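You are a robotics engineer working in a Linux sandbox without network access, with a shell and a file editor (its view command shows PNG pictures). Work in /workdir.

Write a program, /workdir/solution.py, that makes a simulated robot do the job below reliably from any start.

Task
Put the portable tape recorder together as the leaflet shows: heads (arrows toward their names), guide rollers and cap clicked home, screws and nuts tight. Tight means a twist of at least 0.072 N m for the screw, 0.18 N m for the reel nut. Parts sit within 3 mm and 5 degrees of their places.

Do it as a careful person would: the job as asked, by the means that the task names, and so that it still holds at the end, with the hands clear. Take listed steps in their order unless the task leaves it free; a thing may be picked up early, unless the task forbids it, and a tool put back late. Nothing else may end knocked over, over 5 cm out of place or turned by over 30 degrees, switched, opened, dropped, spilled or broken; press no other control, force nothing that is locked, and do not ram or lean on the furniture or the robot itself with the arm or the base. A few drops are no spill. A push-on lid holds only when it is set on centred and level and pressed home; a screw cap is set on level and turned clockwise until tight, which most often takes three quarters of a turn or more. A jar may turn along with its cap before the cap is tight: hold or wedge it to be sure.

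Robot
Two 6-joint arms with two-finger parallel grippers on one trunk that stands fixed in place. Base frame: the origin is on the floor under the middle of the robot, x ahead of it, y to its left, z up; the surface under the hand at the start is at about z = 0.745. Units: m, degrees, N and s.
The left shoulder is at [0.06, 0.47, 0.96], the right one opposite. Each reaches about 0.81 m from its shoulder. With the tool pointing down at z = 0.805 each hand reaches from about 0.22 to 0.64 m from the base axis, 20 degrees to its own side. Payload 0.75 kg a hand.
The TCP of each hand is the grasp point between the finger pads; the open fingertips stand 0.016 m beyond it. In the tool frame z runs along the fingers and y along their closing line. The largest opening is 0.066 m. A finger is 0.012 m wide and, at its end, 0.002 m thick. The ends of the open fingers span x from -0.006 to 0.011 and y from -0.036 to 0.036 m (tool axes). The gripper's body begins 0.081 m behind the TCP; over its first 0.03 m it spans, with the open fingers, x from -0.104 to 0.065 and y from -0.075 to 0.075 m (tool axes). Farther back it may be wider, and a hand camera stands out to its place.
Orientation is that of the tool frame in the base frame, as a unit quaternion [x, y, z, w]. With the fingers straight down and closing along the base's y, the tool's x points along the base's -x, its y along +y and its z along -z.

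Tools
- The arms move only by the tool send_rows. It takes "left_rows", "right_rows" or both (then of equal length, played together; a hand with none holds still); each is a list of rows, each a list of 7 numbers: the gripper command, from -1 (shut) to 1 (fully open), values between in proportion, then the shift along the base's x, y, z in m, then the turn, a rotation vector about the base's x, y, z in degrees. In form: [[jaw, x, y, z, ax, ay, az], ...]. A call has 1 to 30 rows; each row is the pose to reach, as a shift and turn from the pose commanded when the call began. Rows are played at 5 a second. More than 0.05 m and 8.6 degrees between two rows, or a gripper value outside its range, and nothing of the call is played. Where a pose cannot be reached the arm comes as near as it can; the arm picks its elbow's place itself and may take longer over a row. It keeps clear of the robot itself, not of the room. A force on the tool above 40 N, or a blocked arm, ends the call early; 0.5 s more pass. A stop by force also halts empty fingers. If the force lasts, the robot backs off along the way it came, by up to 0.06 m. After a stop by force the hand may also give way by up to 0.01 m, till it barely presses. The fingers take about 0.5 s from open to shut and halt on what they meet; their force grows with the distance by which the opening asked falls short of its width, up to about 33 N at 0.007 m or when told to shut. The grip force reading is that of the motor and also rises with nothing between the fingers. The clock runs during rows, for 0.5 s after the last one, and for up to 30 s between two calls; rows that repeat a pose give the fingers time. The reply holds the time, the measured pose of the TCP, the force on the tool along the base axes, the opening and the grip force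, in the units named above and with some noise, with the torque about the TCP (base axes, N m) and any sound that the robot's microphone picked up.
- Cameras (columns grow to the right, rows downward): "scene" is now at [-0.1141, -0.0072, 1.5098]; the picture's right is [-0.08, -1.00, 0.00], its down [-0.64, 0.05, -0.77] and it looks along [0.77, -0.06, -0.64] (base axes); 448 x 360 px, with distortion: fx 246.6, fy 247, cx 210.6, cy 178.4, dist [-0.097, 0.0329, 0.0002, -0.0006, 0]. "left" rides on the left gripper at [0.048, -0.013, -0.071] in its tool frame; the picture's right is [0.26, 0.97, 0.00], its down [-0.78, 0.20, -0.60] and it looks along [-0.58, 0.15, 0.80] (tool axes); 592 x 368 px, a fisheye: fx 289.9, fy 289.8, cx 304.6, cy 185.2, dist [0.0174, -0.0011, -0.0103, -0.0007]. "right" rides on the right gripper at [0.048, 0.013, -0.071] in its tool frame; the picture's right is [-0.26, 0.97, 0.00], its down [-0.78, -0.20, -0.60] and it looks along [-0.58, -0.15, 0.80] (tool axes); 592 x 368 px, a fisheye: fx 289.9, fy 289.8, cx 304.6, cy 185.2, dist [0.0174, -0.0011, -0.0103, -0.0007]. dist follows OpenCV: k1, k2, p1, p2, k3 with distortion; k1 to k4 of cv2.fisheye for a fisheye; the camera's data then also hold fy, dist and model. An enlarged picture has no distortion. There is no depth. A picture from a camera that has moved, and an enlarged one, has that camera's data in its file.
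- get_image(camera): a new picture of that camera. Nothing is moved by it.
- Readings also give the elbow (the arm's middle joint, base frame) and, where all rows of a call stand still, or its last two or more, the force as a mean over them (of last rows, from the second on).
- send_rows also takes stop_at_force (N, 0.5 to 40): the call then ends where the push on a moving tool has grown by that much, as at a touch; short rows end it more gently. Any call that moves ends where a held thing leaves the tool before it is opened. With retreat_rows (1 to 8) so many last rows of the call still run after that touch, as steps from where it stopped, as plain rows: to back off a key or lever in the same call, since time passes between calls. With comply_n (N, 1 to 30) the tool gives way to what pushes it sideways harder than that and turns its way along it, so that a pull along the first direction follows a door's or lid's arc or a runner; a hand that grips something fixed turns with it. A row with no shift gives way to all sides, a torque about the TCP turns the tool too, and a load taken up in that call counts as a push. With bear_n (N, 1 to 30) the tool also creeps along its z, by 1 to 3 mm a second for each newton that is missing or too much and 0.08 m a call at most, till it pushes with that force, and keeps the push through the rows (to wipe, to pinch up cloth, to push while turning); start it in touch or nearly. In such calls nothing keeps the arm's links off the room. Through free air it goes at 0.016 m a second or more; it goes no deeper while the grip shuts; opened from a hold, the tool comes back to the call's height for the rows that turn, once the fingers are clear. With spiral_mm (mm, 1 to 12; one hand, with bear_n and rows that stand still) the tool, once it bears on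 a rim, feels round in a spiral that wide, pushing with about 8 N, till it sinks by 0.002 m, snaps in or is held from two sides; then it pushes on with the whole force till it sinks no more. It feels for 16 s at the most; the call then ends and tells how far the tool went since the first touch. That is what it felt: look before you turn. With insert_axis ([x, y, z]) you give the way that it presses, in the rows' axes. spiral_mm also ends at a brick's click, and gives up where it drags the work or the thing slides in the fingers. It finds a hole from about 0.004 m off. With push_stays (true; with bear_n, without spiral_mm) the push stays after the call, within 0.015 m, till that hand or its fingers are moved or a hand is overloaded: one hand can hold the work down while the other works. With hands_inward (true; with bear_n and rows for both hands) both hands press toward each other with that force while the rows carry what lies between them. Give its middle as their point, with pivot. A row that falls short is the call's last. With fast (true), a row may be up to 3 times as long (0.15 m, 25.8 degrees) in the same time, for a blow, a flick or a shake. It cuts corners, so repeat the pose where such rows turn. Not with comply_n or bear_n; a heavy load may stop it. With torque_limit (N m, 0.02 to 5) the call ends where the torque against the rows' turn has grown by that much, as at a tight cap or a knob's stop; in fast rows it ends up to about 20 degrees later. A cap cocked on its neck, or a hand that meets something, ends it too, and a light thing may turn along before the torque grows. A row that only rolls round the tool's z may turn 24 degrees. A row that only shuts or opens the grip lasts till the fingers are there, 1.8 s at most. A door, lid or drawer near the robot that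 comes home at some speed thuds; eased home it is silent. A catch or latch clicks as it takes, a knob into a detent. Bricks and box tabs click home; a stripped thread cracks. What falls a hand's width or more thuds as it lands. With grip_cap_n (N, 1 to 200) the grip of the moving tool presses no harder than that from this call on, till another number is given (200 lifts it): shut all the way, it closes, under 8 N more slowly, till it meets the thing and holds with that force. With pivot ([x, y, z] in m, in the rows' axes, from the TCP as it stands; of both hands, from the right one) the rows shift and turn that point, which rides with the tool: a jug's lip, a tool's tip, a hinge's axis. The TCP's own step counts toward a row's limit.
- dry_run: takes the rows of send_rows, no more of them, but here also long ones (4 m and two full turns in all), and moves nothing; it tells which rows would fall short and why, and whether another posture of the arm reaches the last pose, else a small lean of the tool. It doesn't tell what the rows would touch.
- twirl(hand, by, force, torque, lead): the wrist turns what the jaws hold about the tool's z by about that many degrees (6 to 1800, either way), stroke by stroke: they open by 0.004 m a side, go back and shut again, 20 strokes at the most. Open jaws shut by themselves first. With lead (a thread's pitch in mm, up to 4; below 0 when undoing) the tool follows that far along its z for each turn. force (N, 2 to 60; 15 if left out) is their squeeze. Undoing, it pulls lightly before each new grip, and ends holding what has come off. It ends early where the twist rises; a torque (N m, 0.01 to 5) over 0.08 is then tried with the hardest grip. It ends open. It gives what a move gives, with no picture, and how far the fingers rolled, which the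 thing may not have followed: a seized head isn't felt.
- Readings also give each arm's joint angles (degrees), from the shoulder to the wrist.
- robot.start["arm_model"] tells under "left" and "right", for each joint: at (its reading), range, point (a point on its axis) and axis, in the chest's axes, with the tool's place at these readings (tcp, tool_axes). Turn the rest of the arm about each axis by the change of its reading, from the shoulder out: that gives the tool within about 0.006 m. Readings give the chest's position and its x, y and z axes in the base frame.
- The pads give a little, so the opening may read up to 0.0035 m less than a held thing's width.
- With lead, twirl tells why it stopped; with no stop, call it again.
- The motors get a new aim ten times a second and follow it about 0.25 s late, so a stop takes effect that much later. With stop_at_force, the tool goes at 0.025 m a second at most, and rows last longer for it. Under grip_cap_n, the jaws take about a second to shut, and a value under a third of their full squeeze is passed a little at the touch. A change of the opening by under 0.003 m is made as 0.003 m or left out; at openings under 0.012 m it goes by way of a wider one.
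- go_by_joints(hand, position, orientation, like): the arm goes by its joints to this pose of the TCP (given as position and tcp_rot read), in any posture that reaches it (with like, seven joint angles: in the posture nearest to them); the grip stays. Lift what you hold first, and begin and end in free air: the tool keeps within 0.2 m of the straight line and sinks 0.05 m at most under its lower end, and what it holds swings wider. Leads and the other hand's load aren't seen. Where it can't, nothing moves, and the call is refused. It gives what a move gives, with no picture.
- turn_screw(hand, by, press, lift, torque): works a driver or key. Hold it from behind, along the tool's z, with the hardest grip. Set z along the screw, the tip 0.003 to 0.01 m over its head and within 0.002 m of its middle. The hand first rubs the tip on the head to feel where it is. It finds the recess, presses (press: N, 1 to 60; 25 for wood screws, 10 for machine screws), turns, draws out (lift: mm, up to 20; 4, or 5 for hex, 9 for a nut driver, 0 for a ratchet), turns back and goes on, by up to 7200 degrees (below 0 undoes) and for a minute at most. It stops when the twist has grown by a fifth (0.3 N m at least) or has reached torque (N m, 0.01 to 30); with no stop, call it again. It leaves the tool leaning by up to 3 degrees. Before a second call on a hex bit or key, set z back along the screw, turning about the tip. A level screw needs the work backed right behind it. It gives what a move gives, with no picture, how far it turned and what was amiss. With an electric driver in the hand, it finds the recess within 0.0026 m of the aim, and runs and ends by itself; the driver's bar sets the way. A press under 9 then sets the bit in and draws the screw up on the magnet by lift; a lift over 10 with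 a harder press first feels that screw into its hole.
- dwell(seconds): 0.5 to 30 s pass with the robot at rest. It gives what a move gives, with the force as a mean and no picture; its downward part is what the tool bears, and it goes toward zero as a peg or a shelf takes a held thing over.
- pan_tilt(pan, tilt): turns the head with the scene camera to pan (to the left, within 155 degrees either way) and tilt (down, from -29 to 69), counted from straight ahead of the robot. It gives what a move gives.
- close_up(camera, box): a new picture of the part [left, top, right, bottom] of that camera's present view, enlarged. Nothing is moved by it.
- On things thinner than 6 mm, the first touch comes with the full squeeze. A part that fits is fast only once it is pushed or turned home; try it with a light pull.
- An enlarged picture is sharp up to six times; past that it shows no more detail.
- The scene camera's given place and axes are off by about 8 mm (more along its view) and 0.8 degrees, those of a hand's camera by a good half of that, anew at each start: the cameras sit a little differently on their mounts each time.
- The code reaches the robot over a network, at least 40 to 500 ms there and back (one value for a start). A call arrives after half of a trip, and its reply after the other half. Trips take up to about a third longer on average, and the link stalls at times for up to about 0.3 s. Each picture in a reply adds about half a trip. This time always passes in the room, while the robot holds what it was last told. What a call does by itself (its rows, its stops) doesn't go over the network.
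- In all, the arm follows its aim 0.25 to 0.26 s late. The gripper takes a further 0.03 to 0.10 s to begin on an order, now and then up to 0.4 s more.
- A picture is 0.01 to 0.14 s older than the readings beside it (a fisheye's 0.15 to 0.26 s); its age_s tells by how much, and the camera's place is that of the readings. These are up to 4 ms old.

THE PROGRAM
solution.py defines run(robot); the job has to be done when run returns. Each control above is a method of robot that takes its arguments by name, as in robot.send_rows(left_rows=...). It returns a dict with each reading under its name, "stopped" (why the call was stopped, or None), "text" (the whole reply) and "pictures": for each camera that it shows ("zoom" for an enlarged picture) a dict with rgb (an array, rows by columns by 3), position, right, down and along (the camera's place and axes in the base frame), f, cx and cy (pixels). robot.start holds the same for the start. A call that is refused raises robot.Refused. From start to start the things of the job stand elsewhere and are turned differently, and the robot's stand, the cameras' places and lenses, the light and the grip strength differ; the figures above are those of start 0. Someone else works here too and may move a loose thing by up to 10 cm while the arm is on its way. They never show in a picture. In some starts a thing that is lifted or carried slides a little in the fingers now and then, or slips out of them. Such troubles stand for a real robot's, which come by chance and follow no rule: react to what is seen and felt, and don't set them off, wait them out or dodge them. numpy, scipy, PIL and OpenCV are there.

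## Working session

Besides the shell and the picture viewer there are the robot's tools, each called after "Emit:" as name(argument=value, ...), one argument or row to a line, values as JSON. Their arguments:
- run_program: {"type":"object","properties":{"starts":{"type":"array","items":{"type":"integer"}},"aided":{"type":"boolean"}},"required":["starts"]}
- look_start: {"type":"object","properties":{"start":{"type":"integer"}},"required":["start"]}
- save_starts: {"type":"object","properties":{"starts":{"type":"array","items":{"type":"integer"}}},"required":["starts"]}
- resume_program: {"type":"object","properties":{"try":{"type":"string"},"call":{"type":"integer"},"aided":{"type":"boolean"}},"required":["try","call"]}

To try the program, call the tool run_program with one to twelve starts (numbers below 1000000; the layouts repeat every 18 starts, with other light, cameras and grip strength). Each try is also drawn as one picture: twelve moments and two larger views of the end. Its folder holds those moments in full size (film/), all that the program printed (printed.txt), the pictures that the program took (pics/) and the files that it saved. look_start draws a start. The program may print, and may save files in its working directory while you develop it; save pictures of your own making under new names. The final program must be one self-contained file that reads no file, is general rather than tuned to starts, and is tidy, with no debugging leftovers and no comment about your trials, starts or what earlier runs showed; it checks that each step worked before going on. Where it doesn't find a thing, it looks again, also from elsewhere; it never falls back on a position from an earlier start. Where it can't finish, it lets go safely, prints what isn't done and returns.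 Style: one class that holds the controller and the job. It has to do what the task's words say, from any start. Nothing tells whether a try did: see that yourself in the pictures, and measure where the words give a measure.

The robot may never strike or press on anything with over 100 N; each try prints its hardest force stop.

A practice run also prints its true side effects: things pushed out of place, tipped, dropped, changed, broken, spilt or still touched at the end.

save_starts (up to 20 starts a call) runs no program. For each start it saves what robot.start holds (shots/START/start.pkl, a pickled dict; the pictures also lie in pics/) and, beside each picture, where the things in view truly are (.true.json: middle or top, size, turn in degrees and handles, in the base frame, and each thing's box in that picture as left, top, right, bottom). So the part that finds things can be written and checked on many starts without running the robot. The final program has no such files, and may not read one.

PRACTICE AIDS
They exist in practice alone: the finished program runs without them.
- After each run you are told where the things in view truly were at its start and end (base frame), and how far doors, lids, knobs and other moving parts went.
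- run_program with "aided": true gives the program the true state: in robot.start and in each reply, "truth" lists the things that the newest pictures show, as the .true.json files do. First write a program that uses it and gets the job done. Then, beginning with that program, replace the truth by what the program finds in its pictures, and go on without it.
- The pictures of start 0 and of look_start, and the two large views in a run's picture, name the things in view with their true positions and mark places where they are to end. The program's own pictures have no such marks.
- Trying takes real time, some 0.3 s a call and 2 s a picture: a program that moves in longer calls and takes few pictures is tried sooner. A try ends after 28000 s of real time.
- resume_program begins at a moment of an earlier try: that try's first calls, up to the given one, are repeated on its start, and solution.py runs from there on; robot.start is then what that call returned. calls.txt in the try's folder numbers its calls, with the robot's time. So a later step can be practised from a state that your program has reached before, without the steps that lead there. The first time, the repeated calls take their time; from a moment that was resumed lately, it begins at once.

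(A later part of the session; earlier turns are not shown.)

View /workdir/dev/scenes.png

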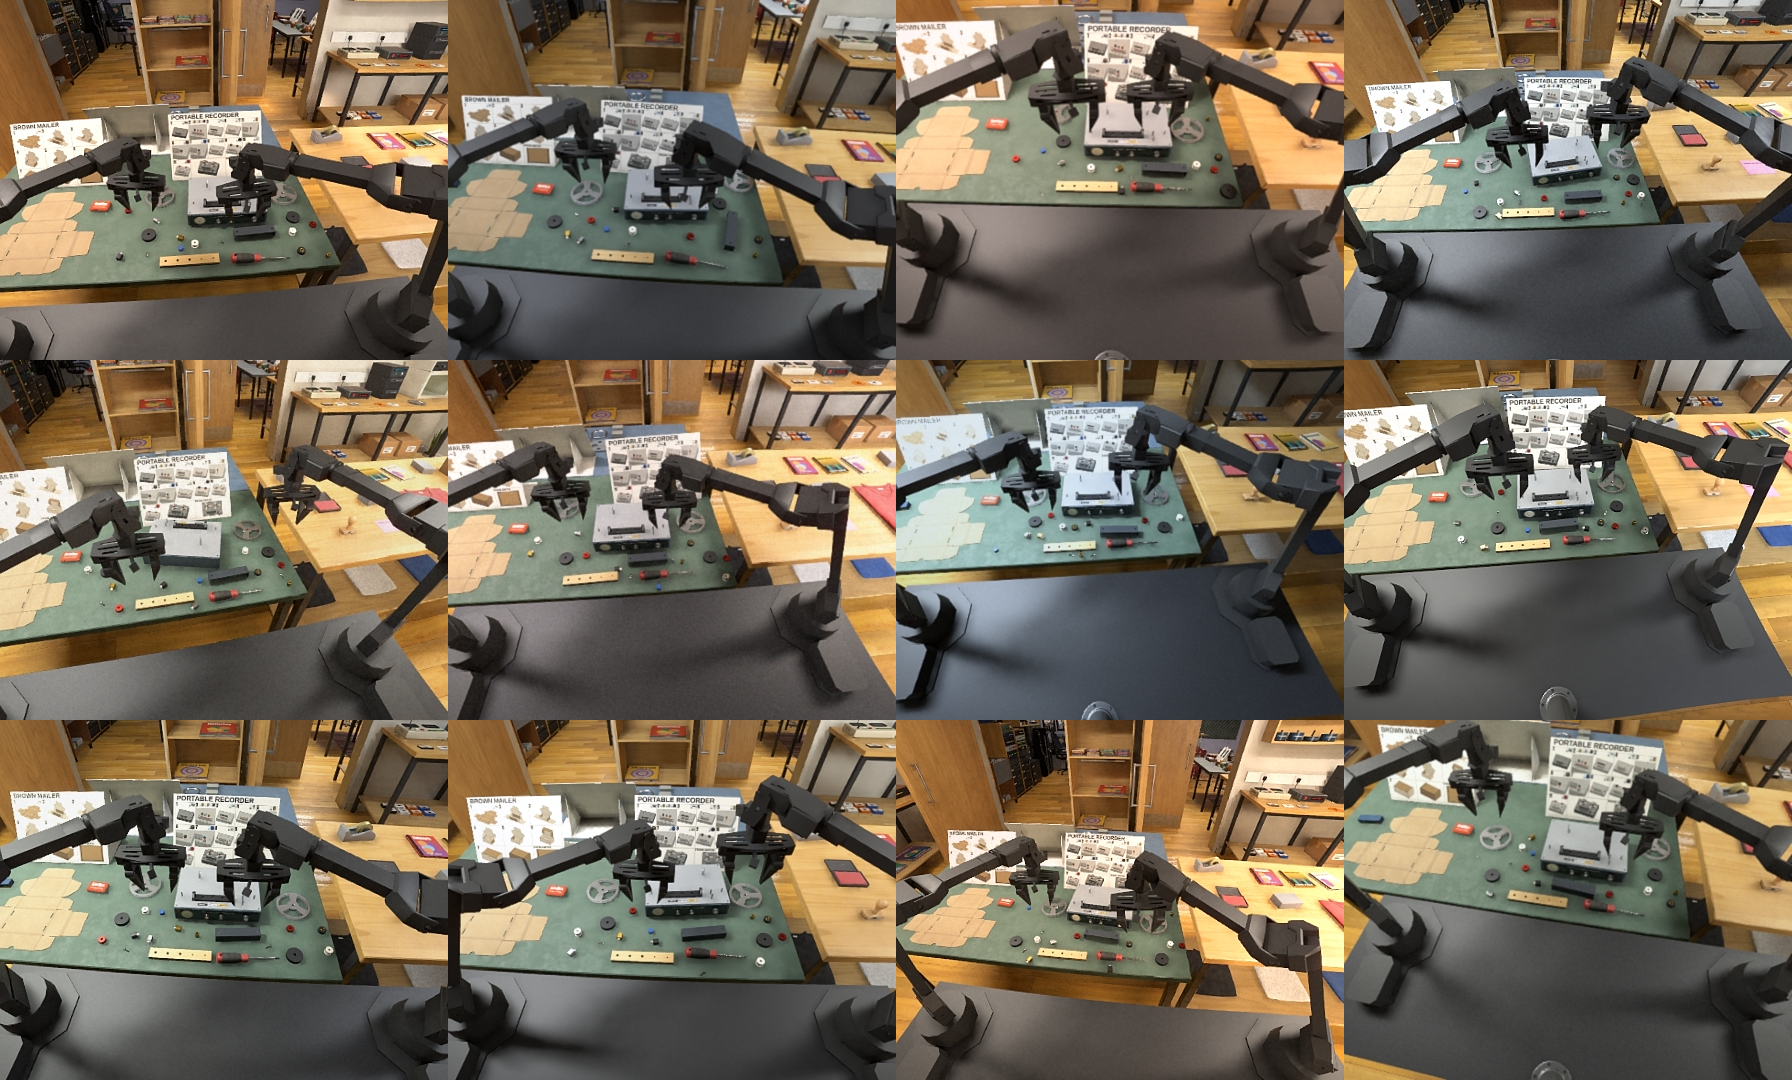

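```bash
cd /workdir; ls runs/003_start0 runs/003_start0/pics; head -30 runs/003_start0/printed.txt; cat runs/003_start0/calls.txt
cat > dev/mont.py <<'E'
import sys
from PIL import Image
out=sys.argv[1]; cols=int(sys.argv[2]); sc=float(sys.argv[3]); fs=sys.argv[4:]
ims=[Image.open(f).convert('RGB') for f in fs]
ims=[i.resize((int(i.width*sc),int(i.height*sc)),Image.LANCZOS) for i in ims]
w=max(i.width for i in ims); h=max(i.height for i in ims)
m=Image.new('RGB',(w*cols,h*((len(ims)+cols-1)//cols)))
for k,i in enumerate(ims): m.paste(i,(w*(k%cols),h*(k//cols)))
m.save(out)
E
python3 dev/mont.py dev/m.png 2 2 $(ls runs/003_start0/pics/*zoom*.png | sed -n 2,5p); python3 dev/mont.py dev/m2.png 2 2 $(ls runs/003_start0/pics/*zoom*.png | sed -n 6,9p)
```

```text
runs/003_start0:
calls.txt
film
film.png
pics
printed.txt
solution.py

runs/003_start0/pics:
000_left.json
000_left.png
000_right.json
000_right.png
000_scene.json
000_scene.png
002_scene.json
002_scene.png
003_zoom.json
003_zoom.png
004_zoom.json
004_zoom.png
005_zoom.json
005_zoom.png
006_zoom.json
006_zoom.png
007_zoom.json
007_zoom.png
008_zoom.json
008_zoom.png
009_zoom.json
009_zoom.png
010_zoom.json
010_zoom.png
011_zoom.json
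011_zoom.png
time_s: 3.0
left_position: [0.2533, 0.4982, 1.0075]
left_tcp_rot: [0.001, 1.0, -0.003, -0.005]
left_ft_force: [3.7, -0.9, 1.1]
left_moment: [-0.03, -0.06, 0.06]
left_width: 0.066
left_gripper_force: 0.0
left_joint angles: [-8.5, -30.2, 0.0, 128.2, 0.2, 82.7, -8.7]
left_elbow: [-0.0379, 0.4549, 1.249]
right_position: [0.2504, -0.5005, 1.0062]
right_tcp_rot: [0.0, 1.0, 0.003, -0.004]
right_ft_force: [2.8, -1.4, 0.2]
right_moment: [0.06, -0.05, -0.06]
right_width: 0.066
right_gripper_force: 0.0
right_joint angles: [-9.2, -30.8, 0.0, 128.9, 0.2, 82.5, -9.3]
right_elbow: [-0.0412, -0.4541, 1.248]
left joints allow a turn about the tool's z of: [160.0, -180.0]
right joints allow a turn about the tool's z of: [180.0, -160.0]
chest position: [0.0001, 0.0002, 0.9602]
chest axes: [[1.0, 0.0, 0.0], [0.0, 1.0, 0.0], [0.0, 0.0, 1.0]]
head pan, tilt: [-4.5, 39.8]
dict_keys(['stopped', 'text', 'time_s', 'left_position', 'left_tcp_rot', 'left_ft_force', 'left_moment', 'left_width', 'left_gripper_force', 'left_joint angles', 'left_elbow', 'right_position', 'right_tcp_rot', 'right_ft_force', 'right_moment', 'right_width', 'right_gripper_force', 'right_joint angles', 'right_elbow', "left joints allow a turn about the tool's z of", "right joints allow a turn about the tool's z of", 'chest position', 'chest axes', 'head pan, tilt', 'truth', 'pictures']) dict_keys([])
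taken
4.21 times; it has an f, cx and cy of its own
{'position': array([-0.1141, -0.0073,  1.5098]), 'right': array([-0.0783, -0.9969,  0.    ]), 'down': array([-0.6385,  0.0502, -0.768 ]), 'along': array([ 0.7656, -0.0601, -0.6405]), 'f': 1037.8, 'cx': 194.1, 'cy': 332.1, 'age_s': 0.041, 'rgb': (358, 448, 3)}
8.05 times; it has an f, cx and cy of its own
{'position': array([-0.1141, -0.0073,  1.5098]), 'right': array([-0.0783, -0.9969,  0.    ]), 'down': array([-0.6385,  0.0502, -0.768 ]), 'along': array([ 0.7656, -0.0601, -0.6405]), 'f': 1986.2, 'cx': 371.5, 'cy': 612.3, 'age_s': 0.038, 'rgb': (358, 448, 3)}
8.02 times; it has an f, cx and cy of its own
{'position': array([-0.1141, -0.0073,  1.5098]), 'right': array([-0.0783, -0.9969,  0.    ]), 'down': array([-0.6385,  0.0502, -0.768 ]), 'along': array([ 0.7656, -0.0601, -0.6405]), 'f': 1976.5, 'cx': -35.5, 'cy': 610.9, 'age_s': 0.022, 'rgb': (358, 448, 3)}
1 3.0 s send_rows
2 3.1 s get_image
3 3.2 s close_up
4 3.4 s close_up
5 3.5 s close_up
6 3.7 s close_up
7 3.8 s close_up
8 3.9 s close_up
9 4.1 s close_up
10 4.2 s close_up
11 4.3 s close_up
```

View /workdir/dev/m.png

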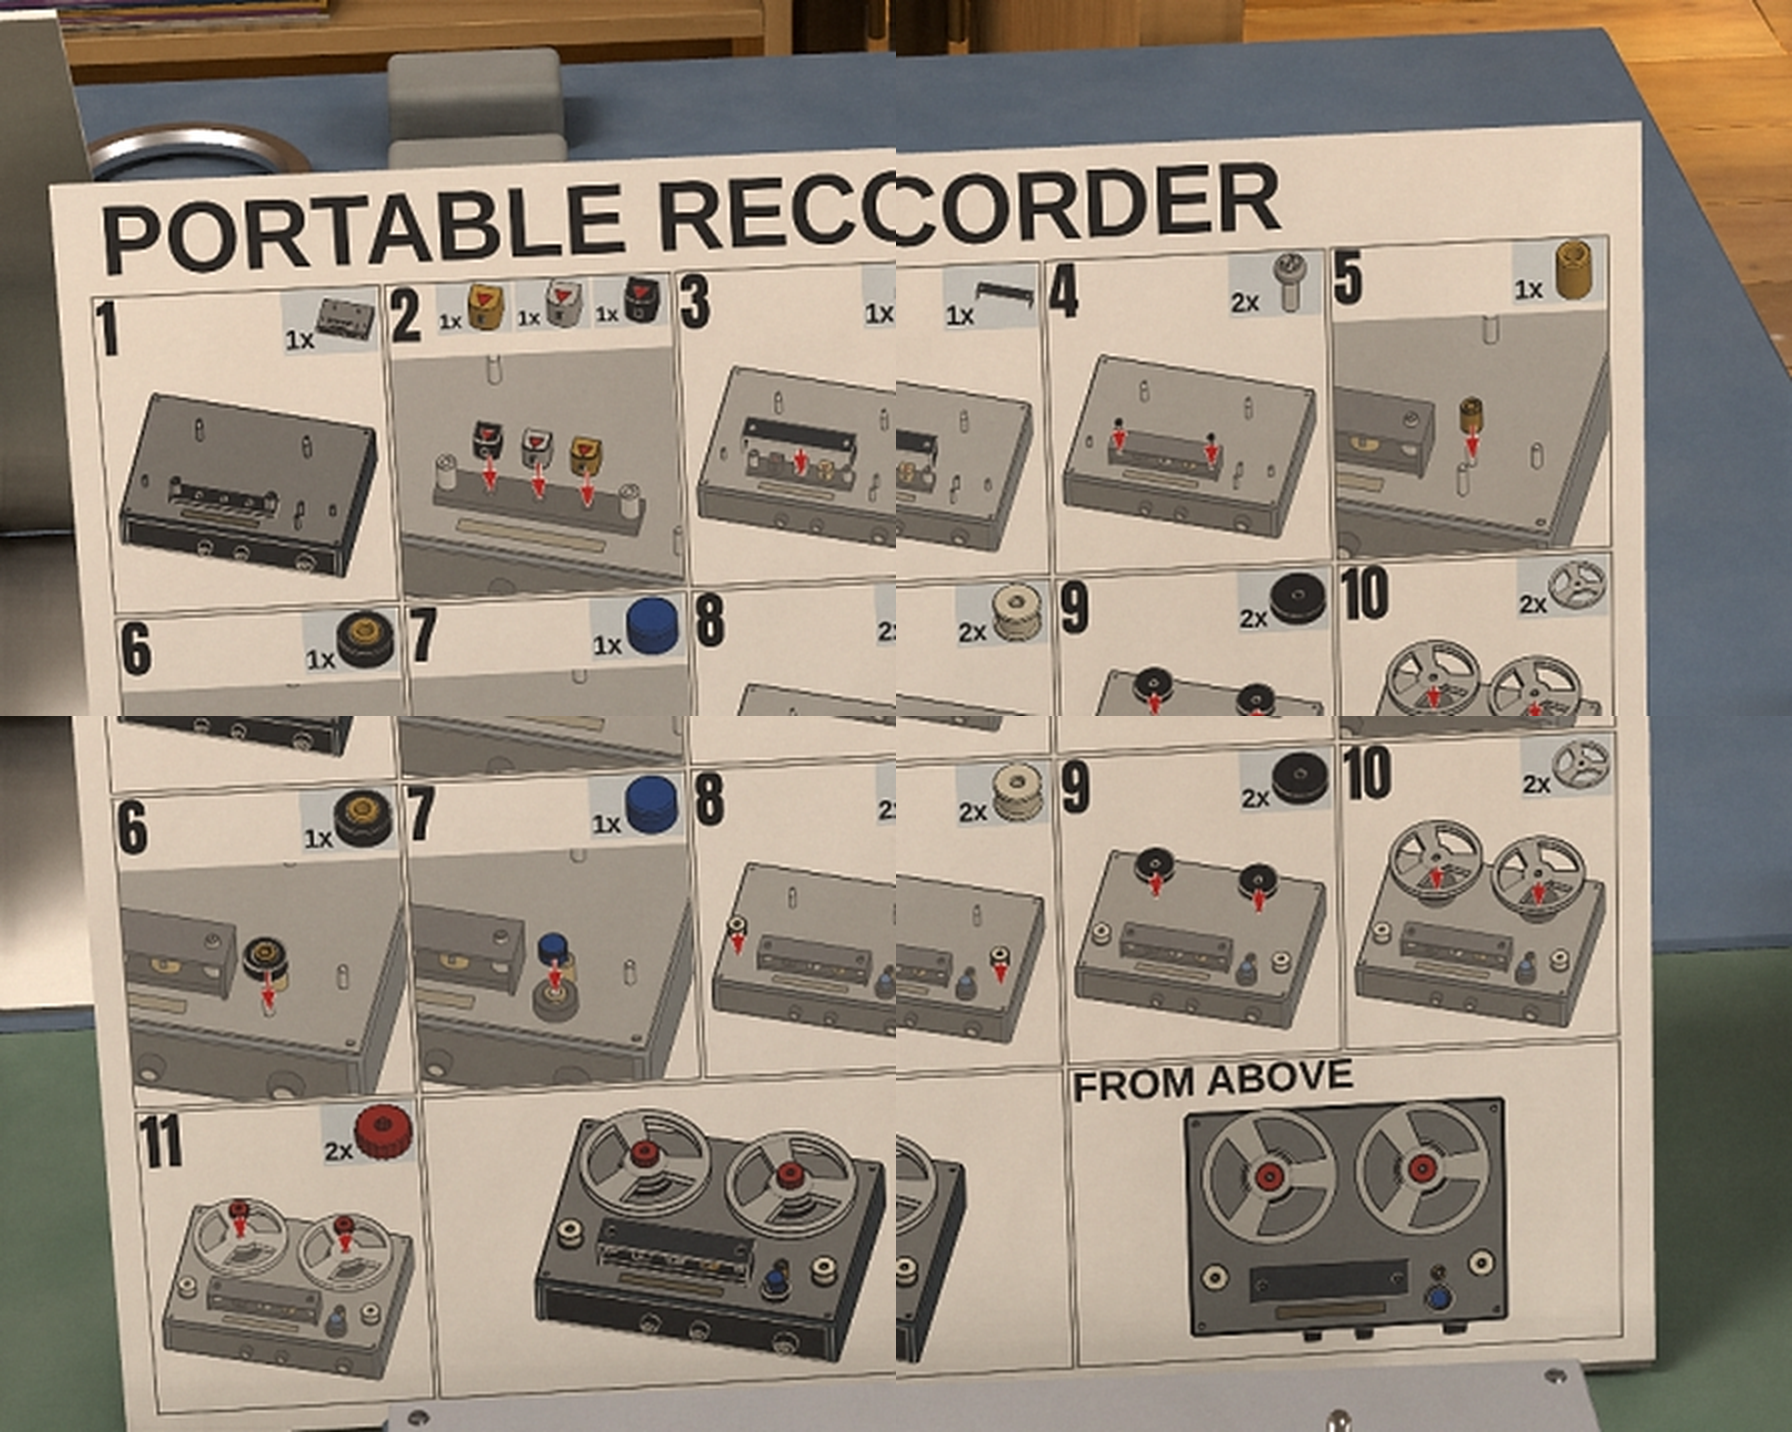

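View /workdir/dev/m2.png

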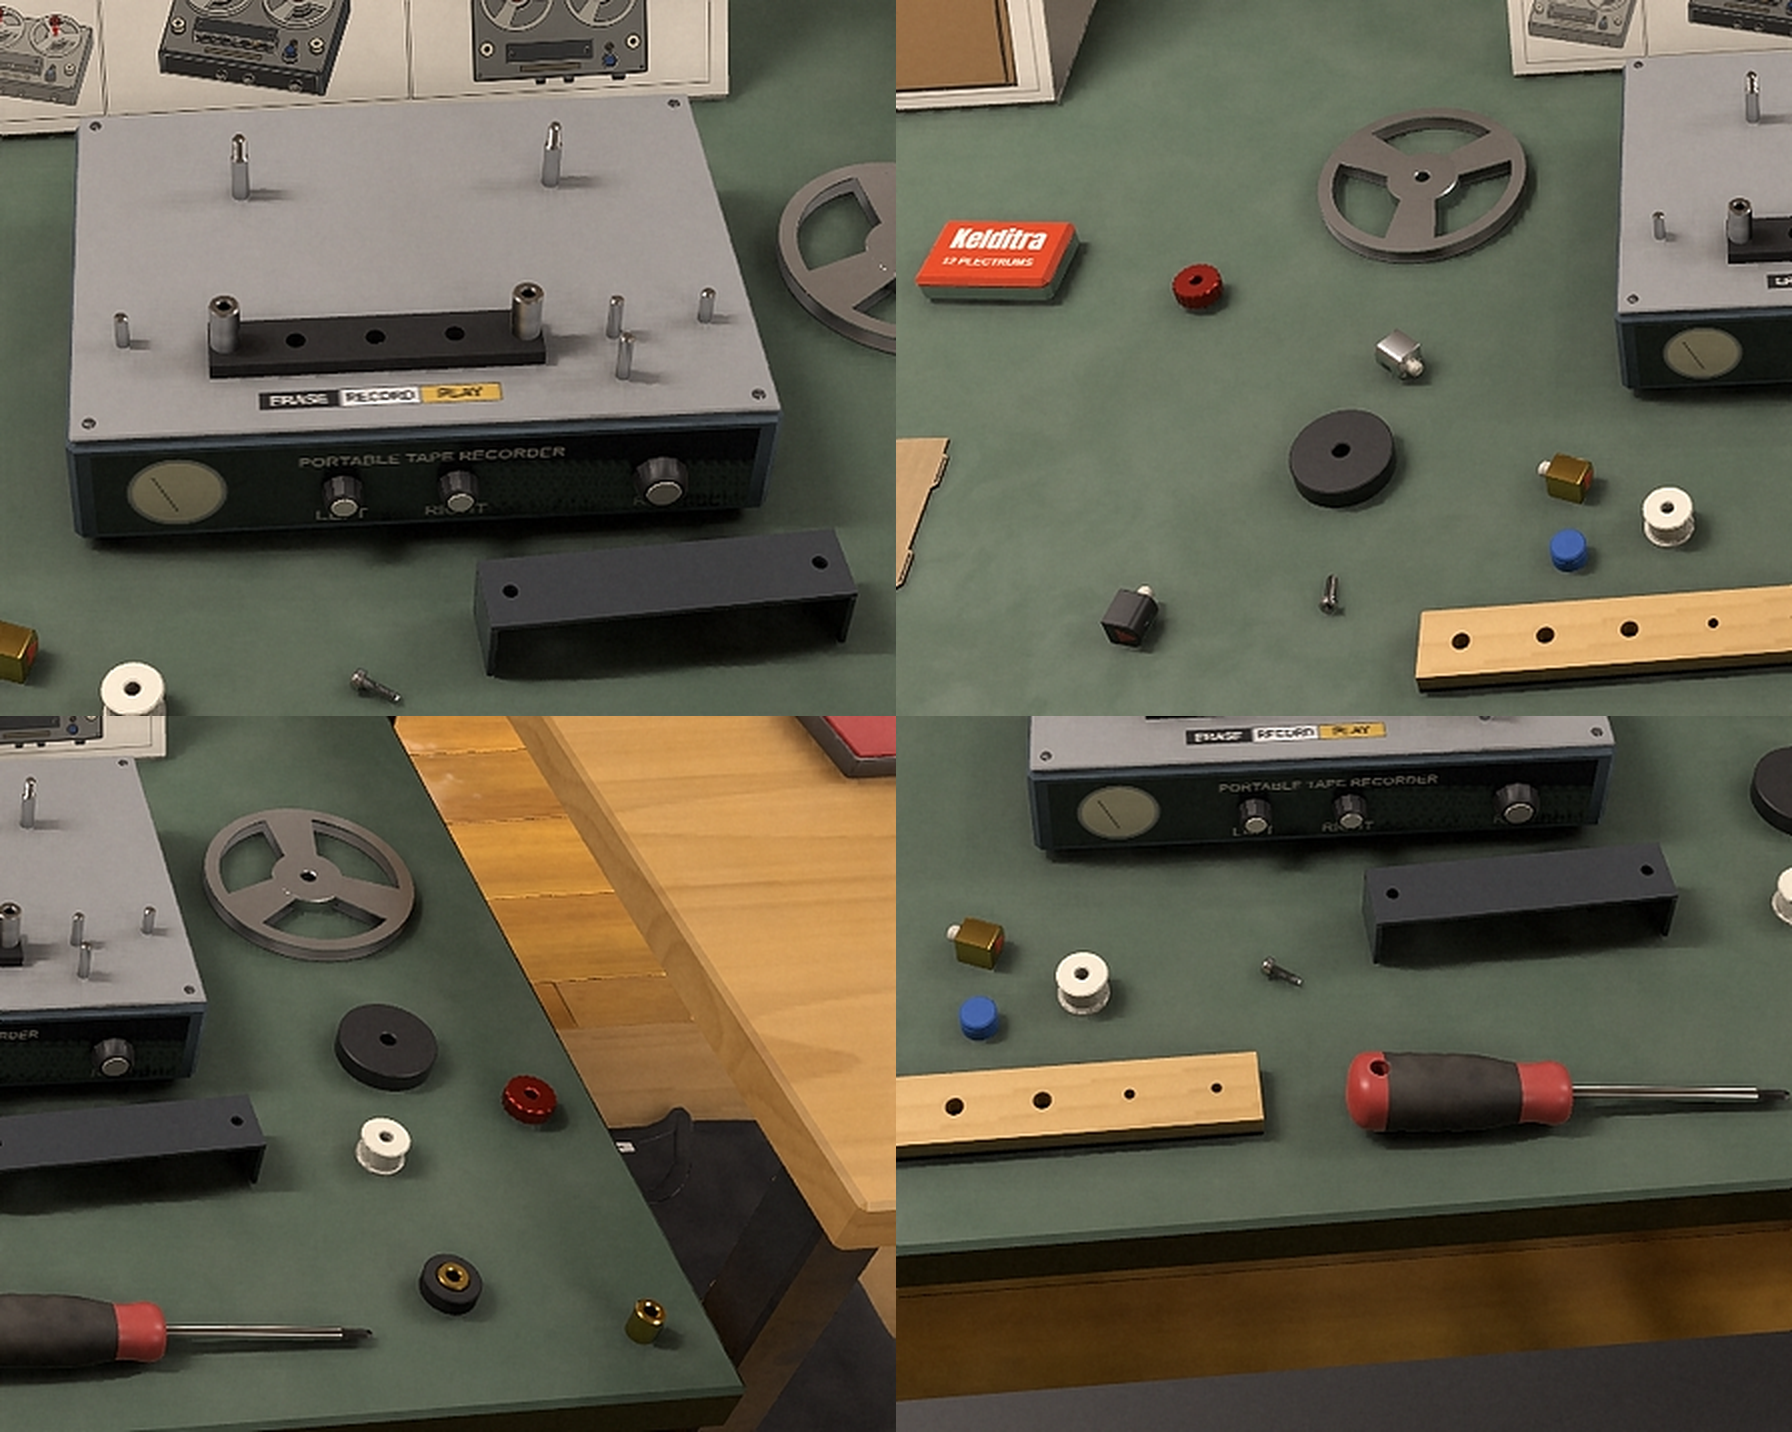

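Emit:
run_program(
  starts=[0],
  aided=true,
)

```text
start 0: the program ran to its end; ended at 15 s after 10 calls; force stops 0; side effects: none; picture: runs/004_start0/film.png
truly, at the start (base frame, m): portable tape recorder middle [0.585, -0.114, 0.798], turned -91.0 degrees; head cover middle [0.429, -0.203, 0.762], turned -88.0 degrees; reel table middle [0.457, 0.185, 0.752], turned 179.0 degrees; empty reel middle [0.664, 0.161, 0.75], turned -64.0 degrees; reel table middle [0.496, -0.374, 0.752], turned -73.0 degrees; empty reel middle [0.632, -0.369, 0.75], turned 117.0 degrees; capstan sleeve middle [0.314, -0.44, 0.755], turned 68.0 degrees; pinch roller middle [0.343, -0.355, 0.753], turned 30.0 degrees; erase head middle [0.371, 0.275, 0.754], turned -96.0 degrees; record head middle [0.52, 0.16, 0.754], turned 148.0 degrees; playback head middle [0.435, 0.069, 0.754], turned -12.0 degrees; screw middle [0.378, 0.183, 0.748], turned 62.0 degrees; screw middle [0.407, -0.083, 0.748], turned 180.0 degrees; guide roller middle [0.405, 0.015, 0.754], turned 158.0 degrees; guide roller middle [0.427, -0.348, 0.754], turned -58.0 degrees; roller cap middle [0.391, 0.066, 0.751], turned 137.0 degrees
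truly, at the end (base frame, m): portable tape recorder middle [0.585, -0.114, 0.798], turned -91.0 degrees; head cover middle [0.429, -0.203, 0.762], turned -88.0 degrees; reel table middle [0.457, 0.185, 0.752], turned 179.0 degrees; empty reel middle [0.664, 0.161, 0.75], turned -64.0 degrees; reel table middle [0.496, -0.374, 0.752], turned -73.0 degrees; empty reel middle [0.632, -0.369, 0.75], turned 117.0 degrees; capstan sleeve middle [0.314, -0.44, 0.755], turned 68.0 degrees; pinch roller middle [0.343, -0.355, 0.753], turned 30.0 degrees; erase head middle [0.371, 0.275, 0.754], turned -96.0 degrees; record head middle [0.52, 0.16, 0.754], turned 148.0 degrees; playback head middle [0.435, 0.069, 0.754], turned -12.0 degrees; screw middle [0.378, 0.183, 0.748], turned 62.0 degrees; screw middle [0.407, -0.083, 0.748], turned 180.0 degrees; guide roller middle [0.405, 0.015, 0.754], turned 158.0 degrees; roller cap middle [0.391, 0.066, 0.751], turned 137.0 degrees; reel nut middle [0.584, 0.284, 0.752], turned 39.0 degrees
2.57 times; it has an f, cx and cy of its own
[{'name': 'portable tape recorder', 'centre': [0.585, -0.114, 0.798], 'size': [0.3, 0.221, 0.106], 'yaw': -91.0, 'tilt': 0, 'foot_top_z': [0.745, 0.85]}, {'name': 'head cover', 'centre': [0.429, -0.203, 0.762], 'size': [0.15, 0.033, 0.034], 'yaw': -88.0, 'tilt': 0, 'foot_top_z': [0.745, 0.779]}, {'name': 'reel table', 'centre': [0.457, 0.185, 0.752], 'size': [0.054, 0.054, 0.014], 'yaw': 179.0, 'tilt': 0, 'foot_top_z': [0.745, 0.759]}, {'name': 'empty reel', 'centre': [0.664, 0.161, 0.75], 'size': [0.127, 0.125, 0.011], 'yaw': -64.0, 'tilt': 0, 'foot_top_z': [0.745, 0.756]}, {'name': 'reel table', 'centre': [0.496, -0.374, 0.752], 'size': [0.054, 0.054, 0.014], 'yaw': -73.0, 'tilt': 0, 'foot_top_z':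 [0.745, 0.759]}, {'name': 'empty reel', 'centre': [0.632, -0.369, 0.75], 'size': [0.127, 0.125, 0.011], 'yaw': 117.0, 'tilt': 0, 'foot_top_z': [0.745, 0.756]}, {'name': 'capstan sleeve', 'centre': [0.314, -0.44, 0.755], 'size': [0.014, 0.014, 0.02], 'yaw': 68.0, 'tilt': 0, 'foot_top_z': [0.745, 0.765]}, {'name': 'pinch roller', 'centre': [0.343, -0.355, 0.753], 'size': [0.028, 0.028, 0.016], 'yaw': 30.0, 'tilt': 0, 'foot_top_z': [0.745, 0.761]}, {'name': 'erase head', 'centre': [0.371, 0.275, 0.754], 'size': [0.018, 0.018, 0.026], 'yaw': -96.0, 'tilt': 90, 'foot_top_z': [0.745, 0.763]}, {'name': 'record head', 'centre': [0.52, 0.16, 0.754], 'size': [0.018, 0.018, 0.026], 'yaw': 148.0, 'tilt': 90, 'foot_top_z': [0.745, 0.763]}, {'name': 'playback head', 'centre': [0.435, 0.069, 0.754], 'size': [0.018, 0.018, 0.026], 'yaw': -12.0, 'tilt': 90, 'foot_top_z': [0.745, 0.763]}, {'name': 'screw', 'centre': [0.378, 0.183, 0.748], 'size': [0.009, 0.009, 0.02], 'yaw': 62.0, 'tilt': 81, 'foot_top_z': [0.741, 0.755]}, {'name': 'screw', 'centre': [0.407, -0.083, 0.748], 'size': [0.009, 0.009, 0.02], 'yaw': 180.0, 'tilt': 81, 'foot_top_z': [0.741, 0.755]}, {'name': 'guide roller', 'centre': [0.405, 0.015, 0.754], 'size': [0.025, 0.025, 0.018], 'yaw': 158.0, 'tilt': 0, 'foot_top_z': [0.745, 0.763]}, {'name': 'guide roller', 'centre': [0.427, -0.348, 0.754], 'size': [0.025, 0.025, 0.018], 'yaw': -58.0, 'tilt': 0, 'foot_top_z': [0.745, 0.763]}, {'name': 'roller cap', 'centre': [0.391, 0.066, 0.751], 'size': [0.018, 0.018, 0.012], 'yaw': 137.0, 'tilt': 0, 'foot_top_z': [0.745, 0.757]}]
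```

```bash
cd /workdir; ls runs/004_start0/pics/*.png; python3 dev/mont.py dev/m.png 3 1.3 runs/004_start0/pics/00[2468]_zoom.png runs/004_start0/pics/009_right.png runs/004_start0/pics/010_zoom.png; head -22 runs/004_start0/printed.txt | tail -14
```

```text
runs/004_start0/pics/000_left.png
runs/004_start0/pics/000_right.png
runs/004_start0/pics/000_scene.png
runs/004_start0/pics/002_zoom.png
runs/004_start0/pics/005_zoom.png
runs/004_start0/pics/008_zoom.png
runs/004_start0/pics/010_zoom.png
runs/004_start0/pics/011_right.png
runs/004_start0/pics/012_zoom.png
2.57 times; it has an f, cx and cy of its own
[{'name': 'portable tape recorder', 'centre': [0.585, -0.114, 0.798], 'size': [0.3, 0.221, 0.106], 'yaw': -91.0, 'tilt': 0, 'foot_top_z': [0.745, 0.85]}, {'name': 'head cover', 'centre': [0.429, -0.203, 0.762], 'size': [0.15, 0.033, 0.034], 'yaw': -88.0, 'tilt': 0, 'foot_top_z': [0.745, 0.779]}, {'name': 'reel table', 'centre': [0.457, 0.185, 0.752], 'size': [0.054, 0.054, 0.014], 'yaw': 179.0, 'tilt': 0, 'foot_top_z': [0.745, 0.759]}, {'name': 'empty reel', 'centre': [0.664, 0.161, 0.75], 'size': [0.127, 0.125, 0.011], 'yaw': -64.0, 'tilt': 0, 'foot_top_z': [0.745, 0.756]}, {'name': 'reel table', 'centre': [0.496, -0.374, 0.752], 'size': [0.054, 0.054, 0.014], 'yaw': -73.0, 'tilt': 0, 'foot_top_z': [0.745, 0.759]}, {'name': 'empty reel', 'centre': [0.632, -0.369, 0.75], 'size': [0.127, 0.125, 0.011], 'yaw': 117.0, 'tilt': 0, 'foot_top_z': [0.745, 0.756]}, {'name': 'capstan sleeve', 'centre': [0.314, -0.44, 0.755], 'size': [0.014, 0.014, 0.02], 'yaw': 68.0, 'tilt': 0, 'foot_top_z': [0.745, 0.765]}, {'name': 'pinch roller', 'centre': [0.343, -0.355, 0.753], 'size': [0.028, 0.028, 0.016], 'yaw': 30.0, 'tilt': 0, 'foot_top_z': [0.745, 0.761]}, {'name': 'erase head', 'centre':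 [0.371, 0.275, 0.754], 'size': [0.018, 0.018, 0.026], 'yaw': -96.0, 'tilt': 90, 'foot_top_z': [0.745, 0.763]}, {'name': 'record head', 'centre': [0.52, 0.16, 0.754], 'size': [0.018, 0.018, 0.026], 'yaw': 148.0, 'tilt': 90, 'foot_top_z': [0.745, 0.763]}, {'name': 'playback head', 'centre': [0.435, 0.069, 0.754], 'size': [0.018, 0.018, 0.026], 'yaw': -12.0, 'tilt': 90, 'foot_top_z': [0.745, 0.763]}, {'name': 'screw', 'centre': [0.378, 0.183, 0.748], 'size': [0.009, 0.009, 0.02], 'yaw': 62.0, 'tilt': 81, 'foot_top_z': [0.741, 0.755]}, {'name': 'screw', 'centre': [0.407, -0.083, 0.748], 'size': [0.009, 0.009, 0.02], 'yaw': 180.0, 'tilt': 81, 'foot_top_z': [0.741, 0.755]}, {'name': 'guide roller', 'centre': [0.405, 0.015, 0.754], 'size': [0.025, 0.025, 0.018], 'yaw': 158.0, 'tilt': 0, 'foot_top_z': [0.745, 0.763]}, {'name': 'guide roller', 'centre': [0.427, -0.348, 0.754], 'size': [0.025, 0.025, 0.018], 'yaw': -58.0, 'tilt': 0, 'foot_top_z': [0.745, 0.763]}, {'name': 'roller cap', 'centre': [0.391, 0.066, 0.751], 'size': [0.018, 0.018, 0.012], 'yaw': 137.0, 'tilt': 0, 'foot_top_z': [0.745, 0.757]}]Traceback (most recent call last):
  File "/workdir/dev/mont.py", line 4, in <module>
    ims=[Image.open(f).convert('RGB') for f in fs]
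         ~~~~~~~~~~^^^
    fp = builtins.open(filename, "rb")
FileNotFoundError: [Errno 2] No such file or directory: 'runs/004_start0/pics/009_right.png'
```

View /workdir/dev/m.png

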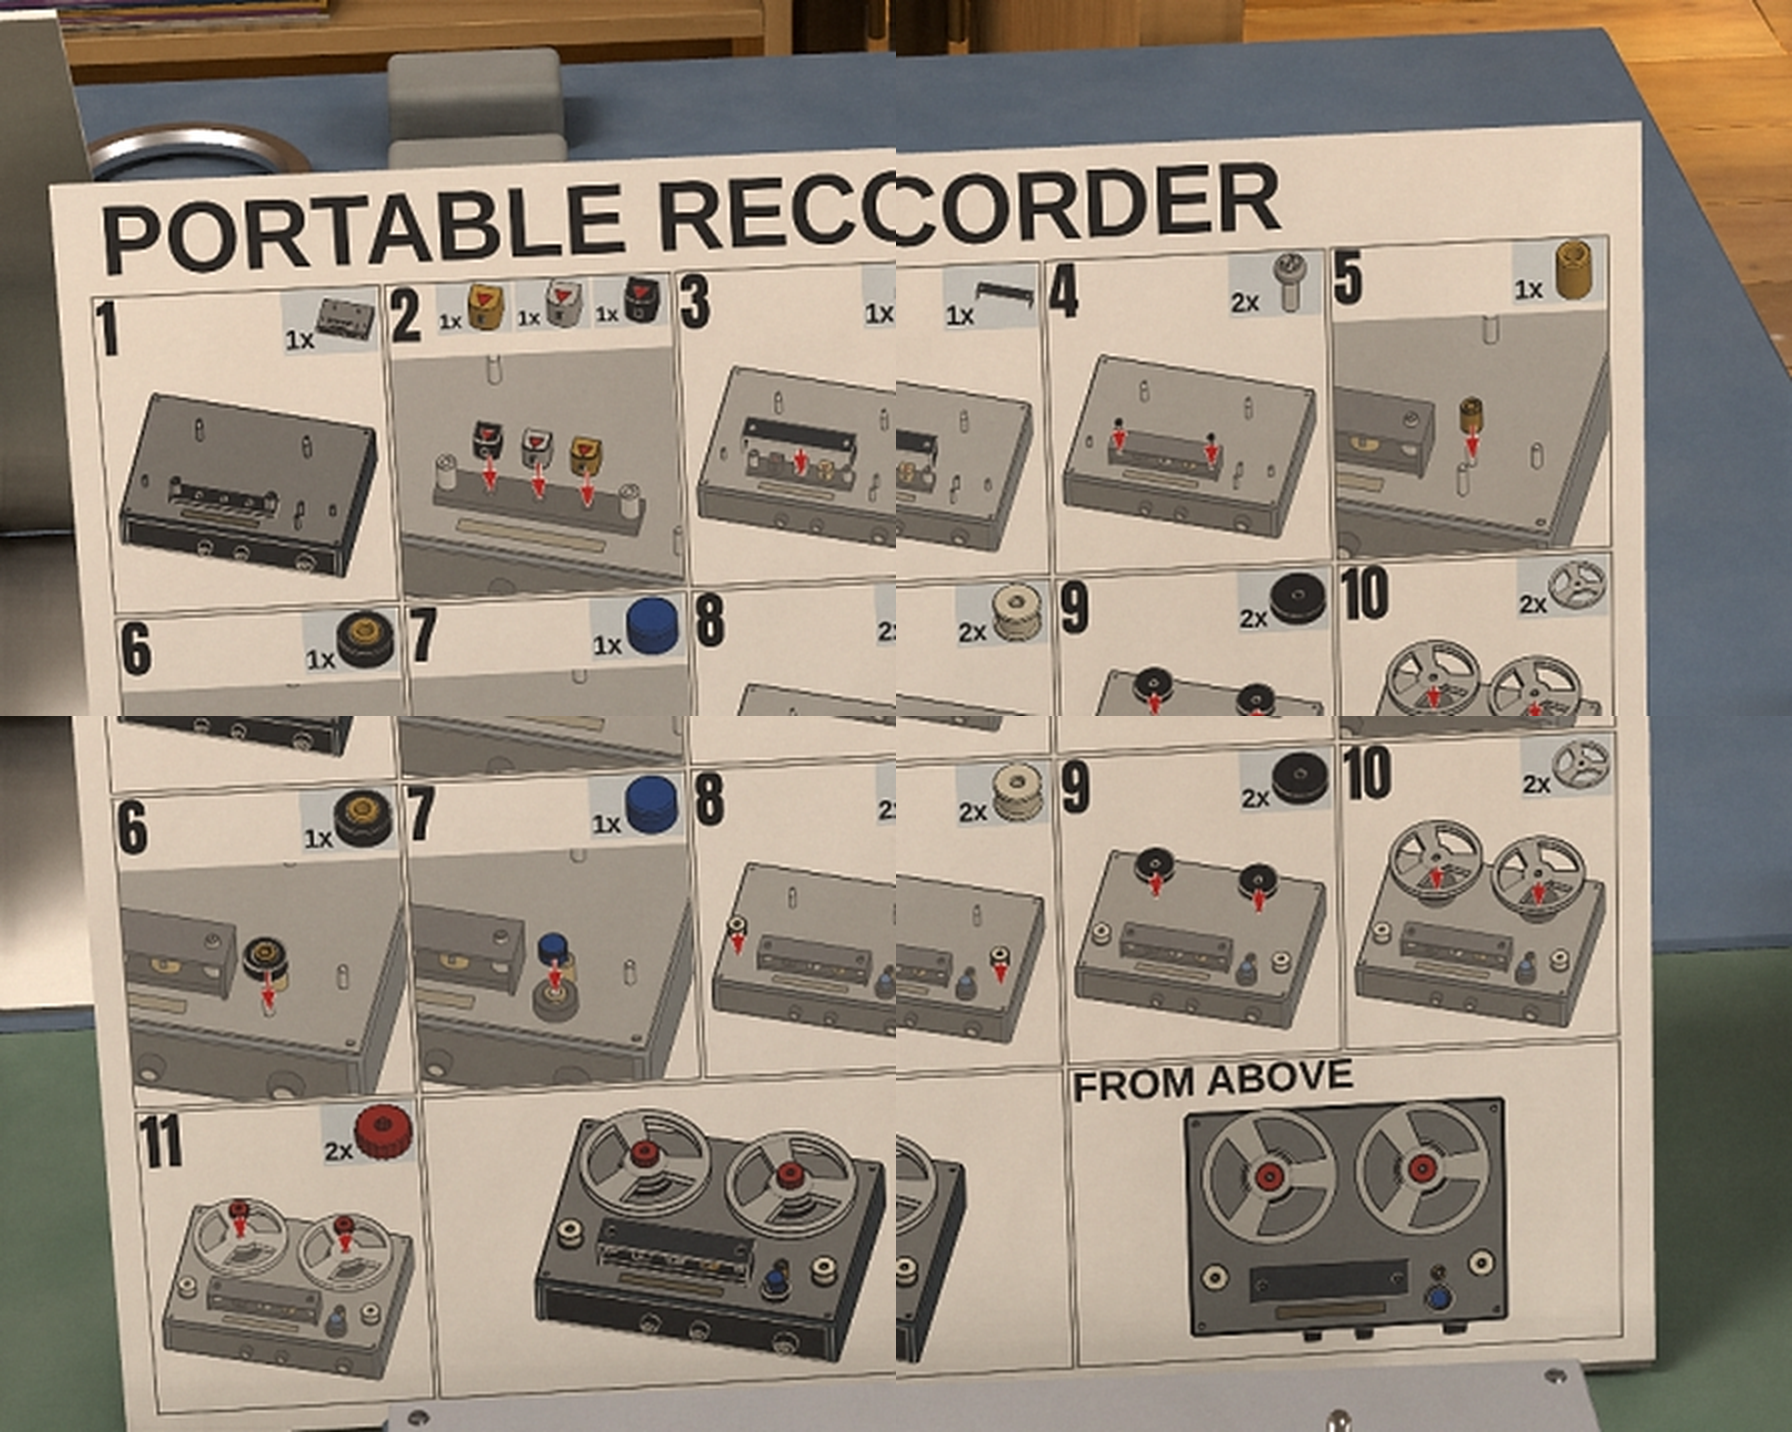

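View /workdir/runs/004_start0/film.png

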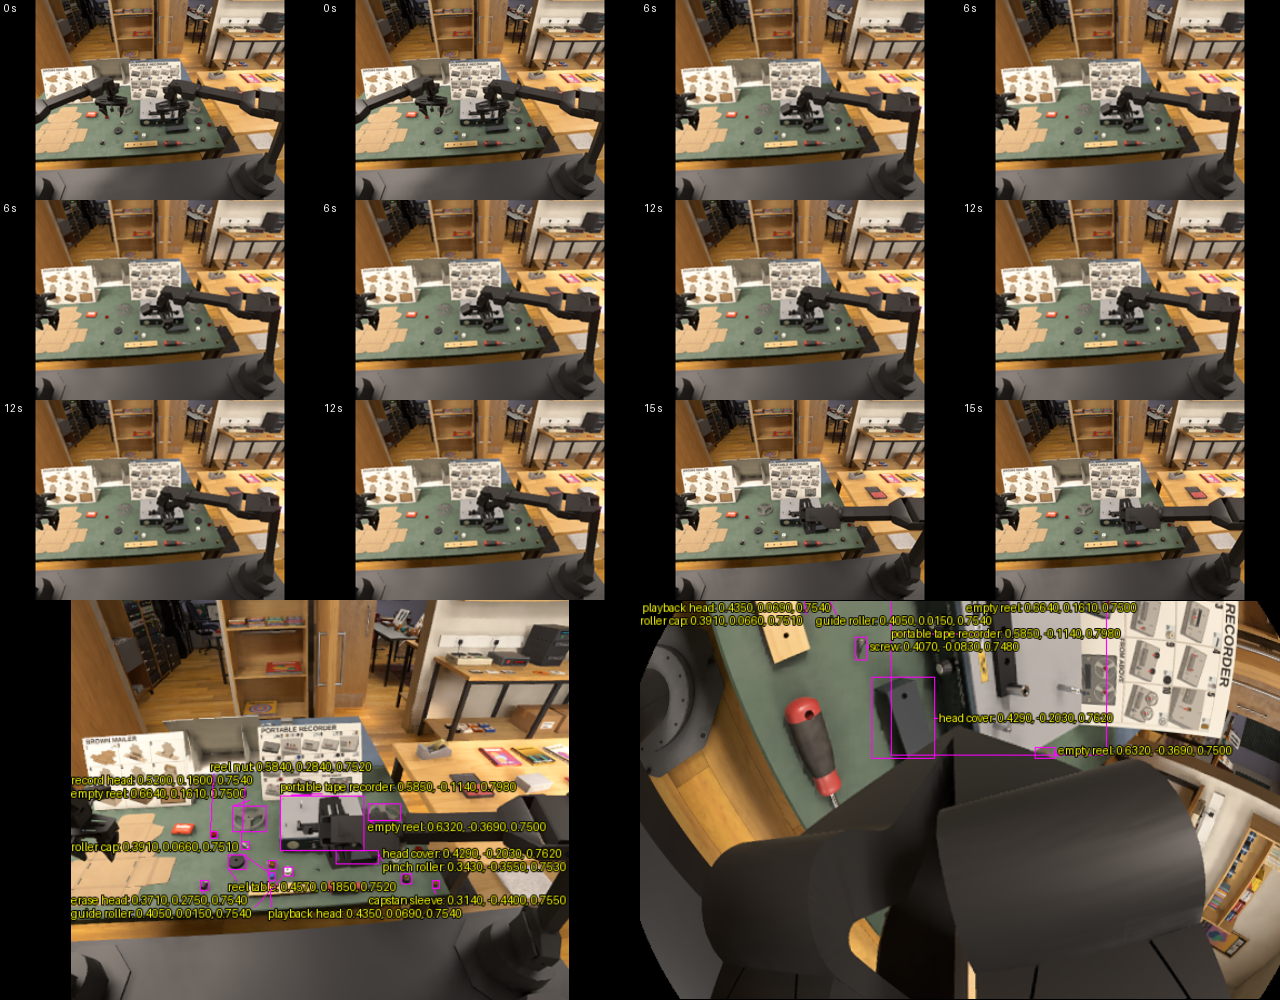

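```bash
cd /workdir; cat runs/004_start0/calls.txt; python3 dev/mont.py dev/m.png 3 1.1 runs/004_start0/pics/00[258]_zoom.png runs/004_start0/pics/010_zoom.png runs/004_start0/pics/011_right.png runs/004_start0/pics/012_zoom.png
```

```text
1 3.0 s send_rows
2 3.1 s close_up
3 6.1 s send_rows
4 6.2 s close_up
5 11.6 s send_rows
6 11.7 s close_up
7 14.7 s send_rows
8 14.8 s close_up
9 15.0 s get_image
10 15.1 s close_up
```

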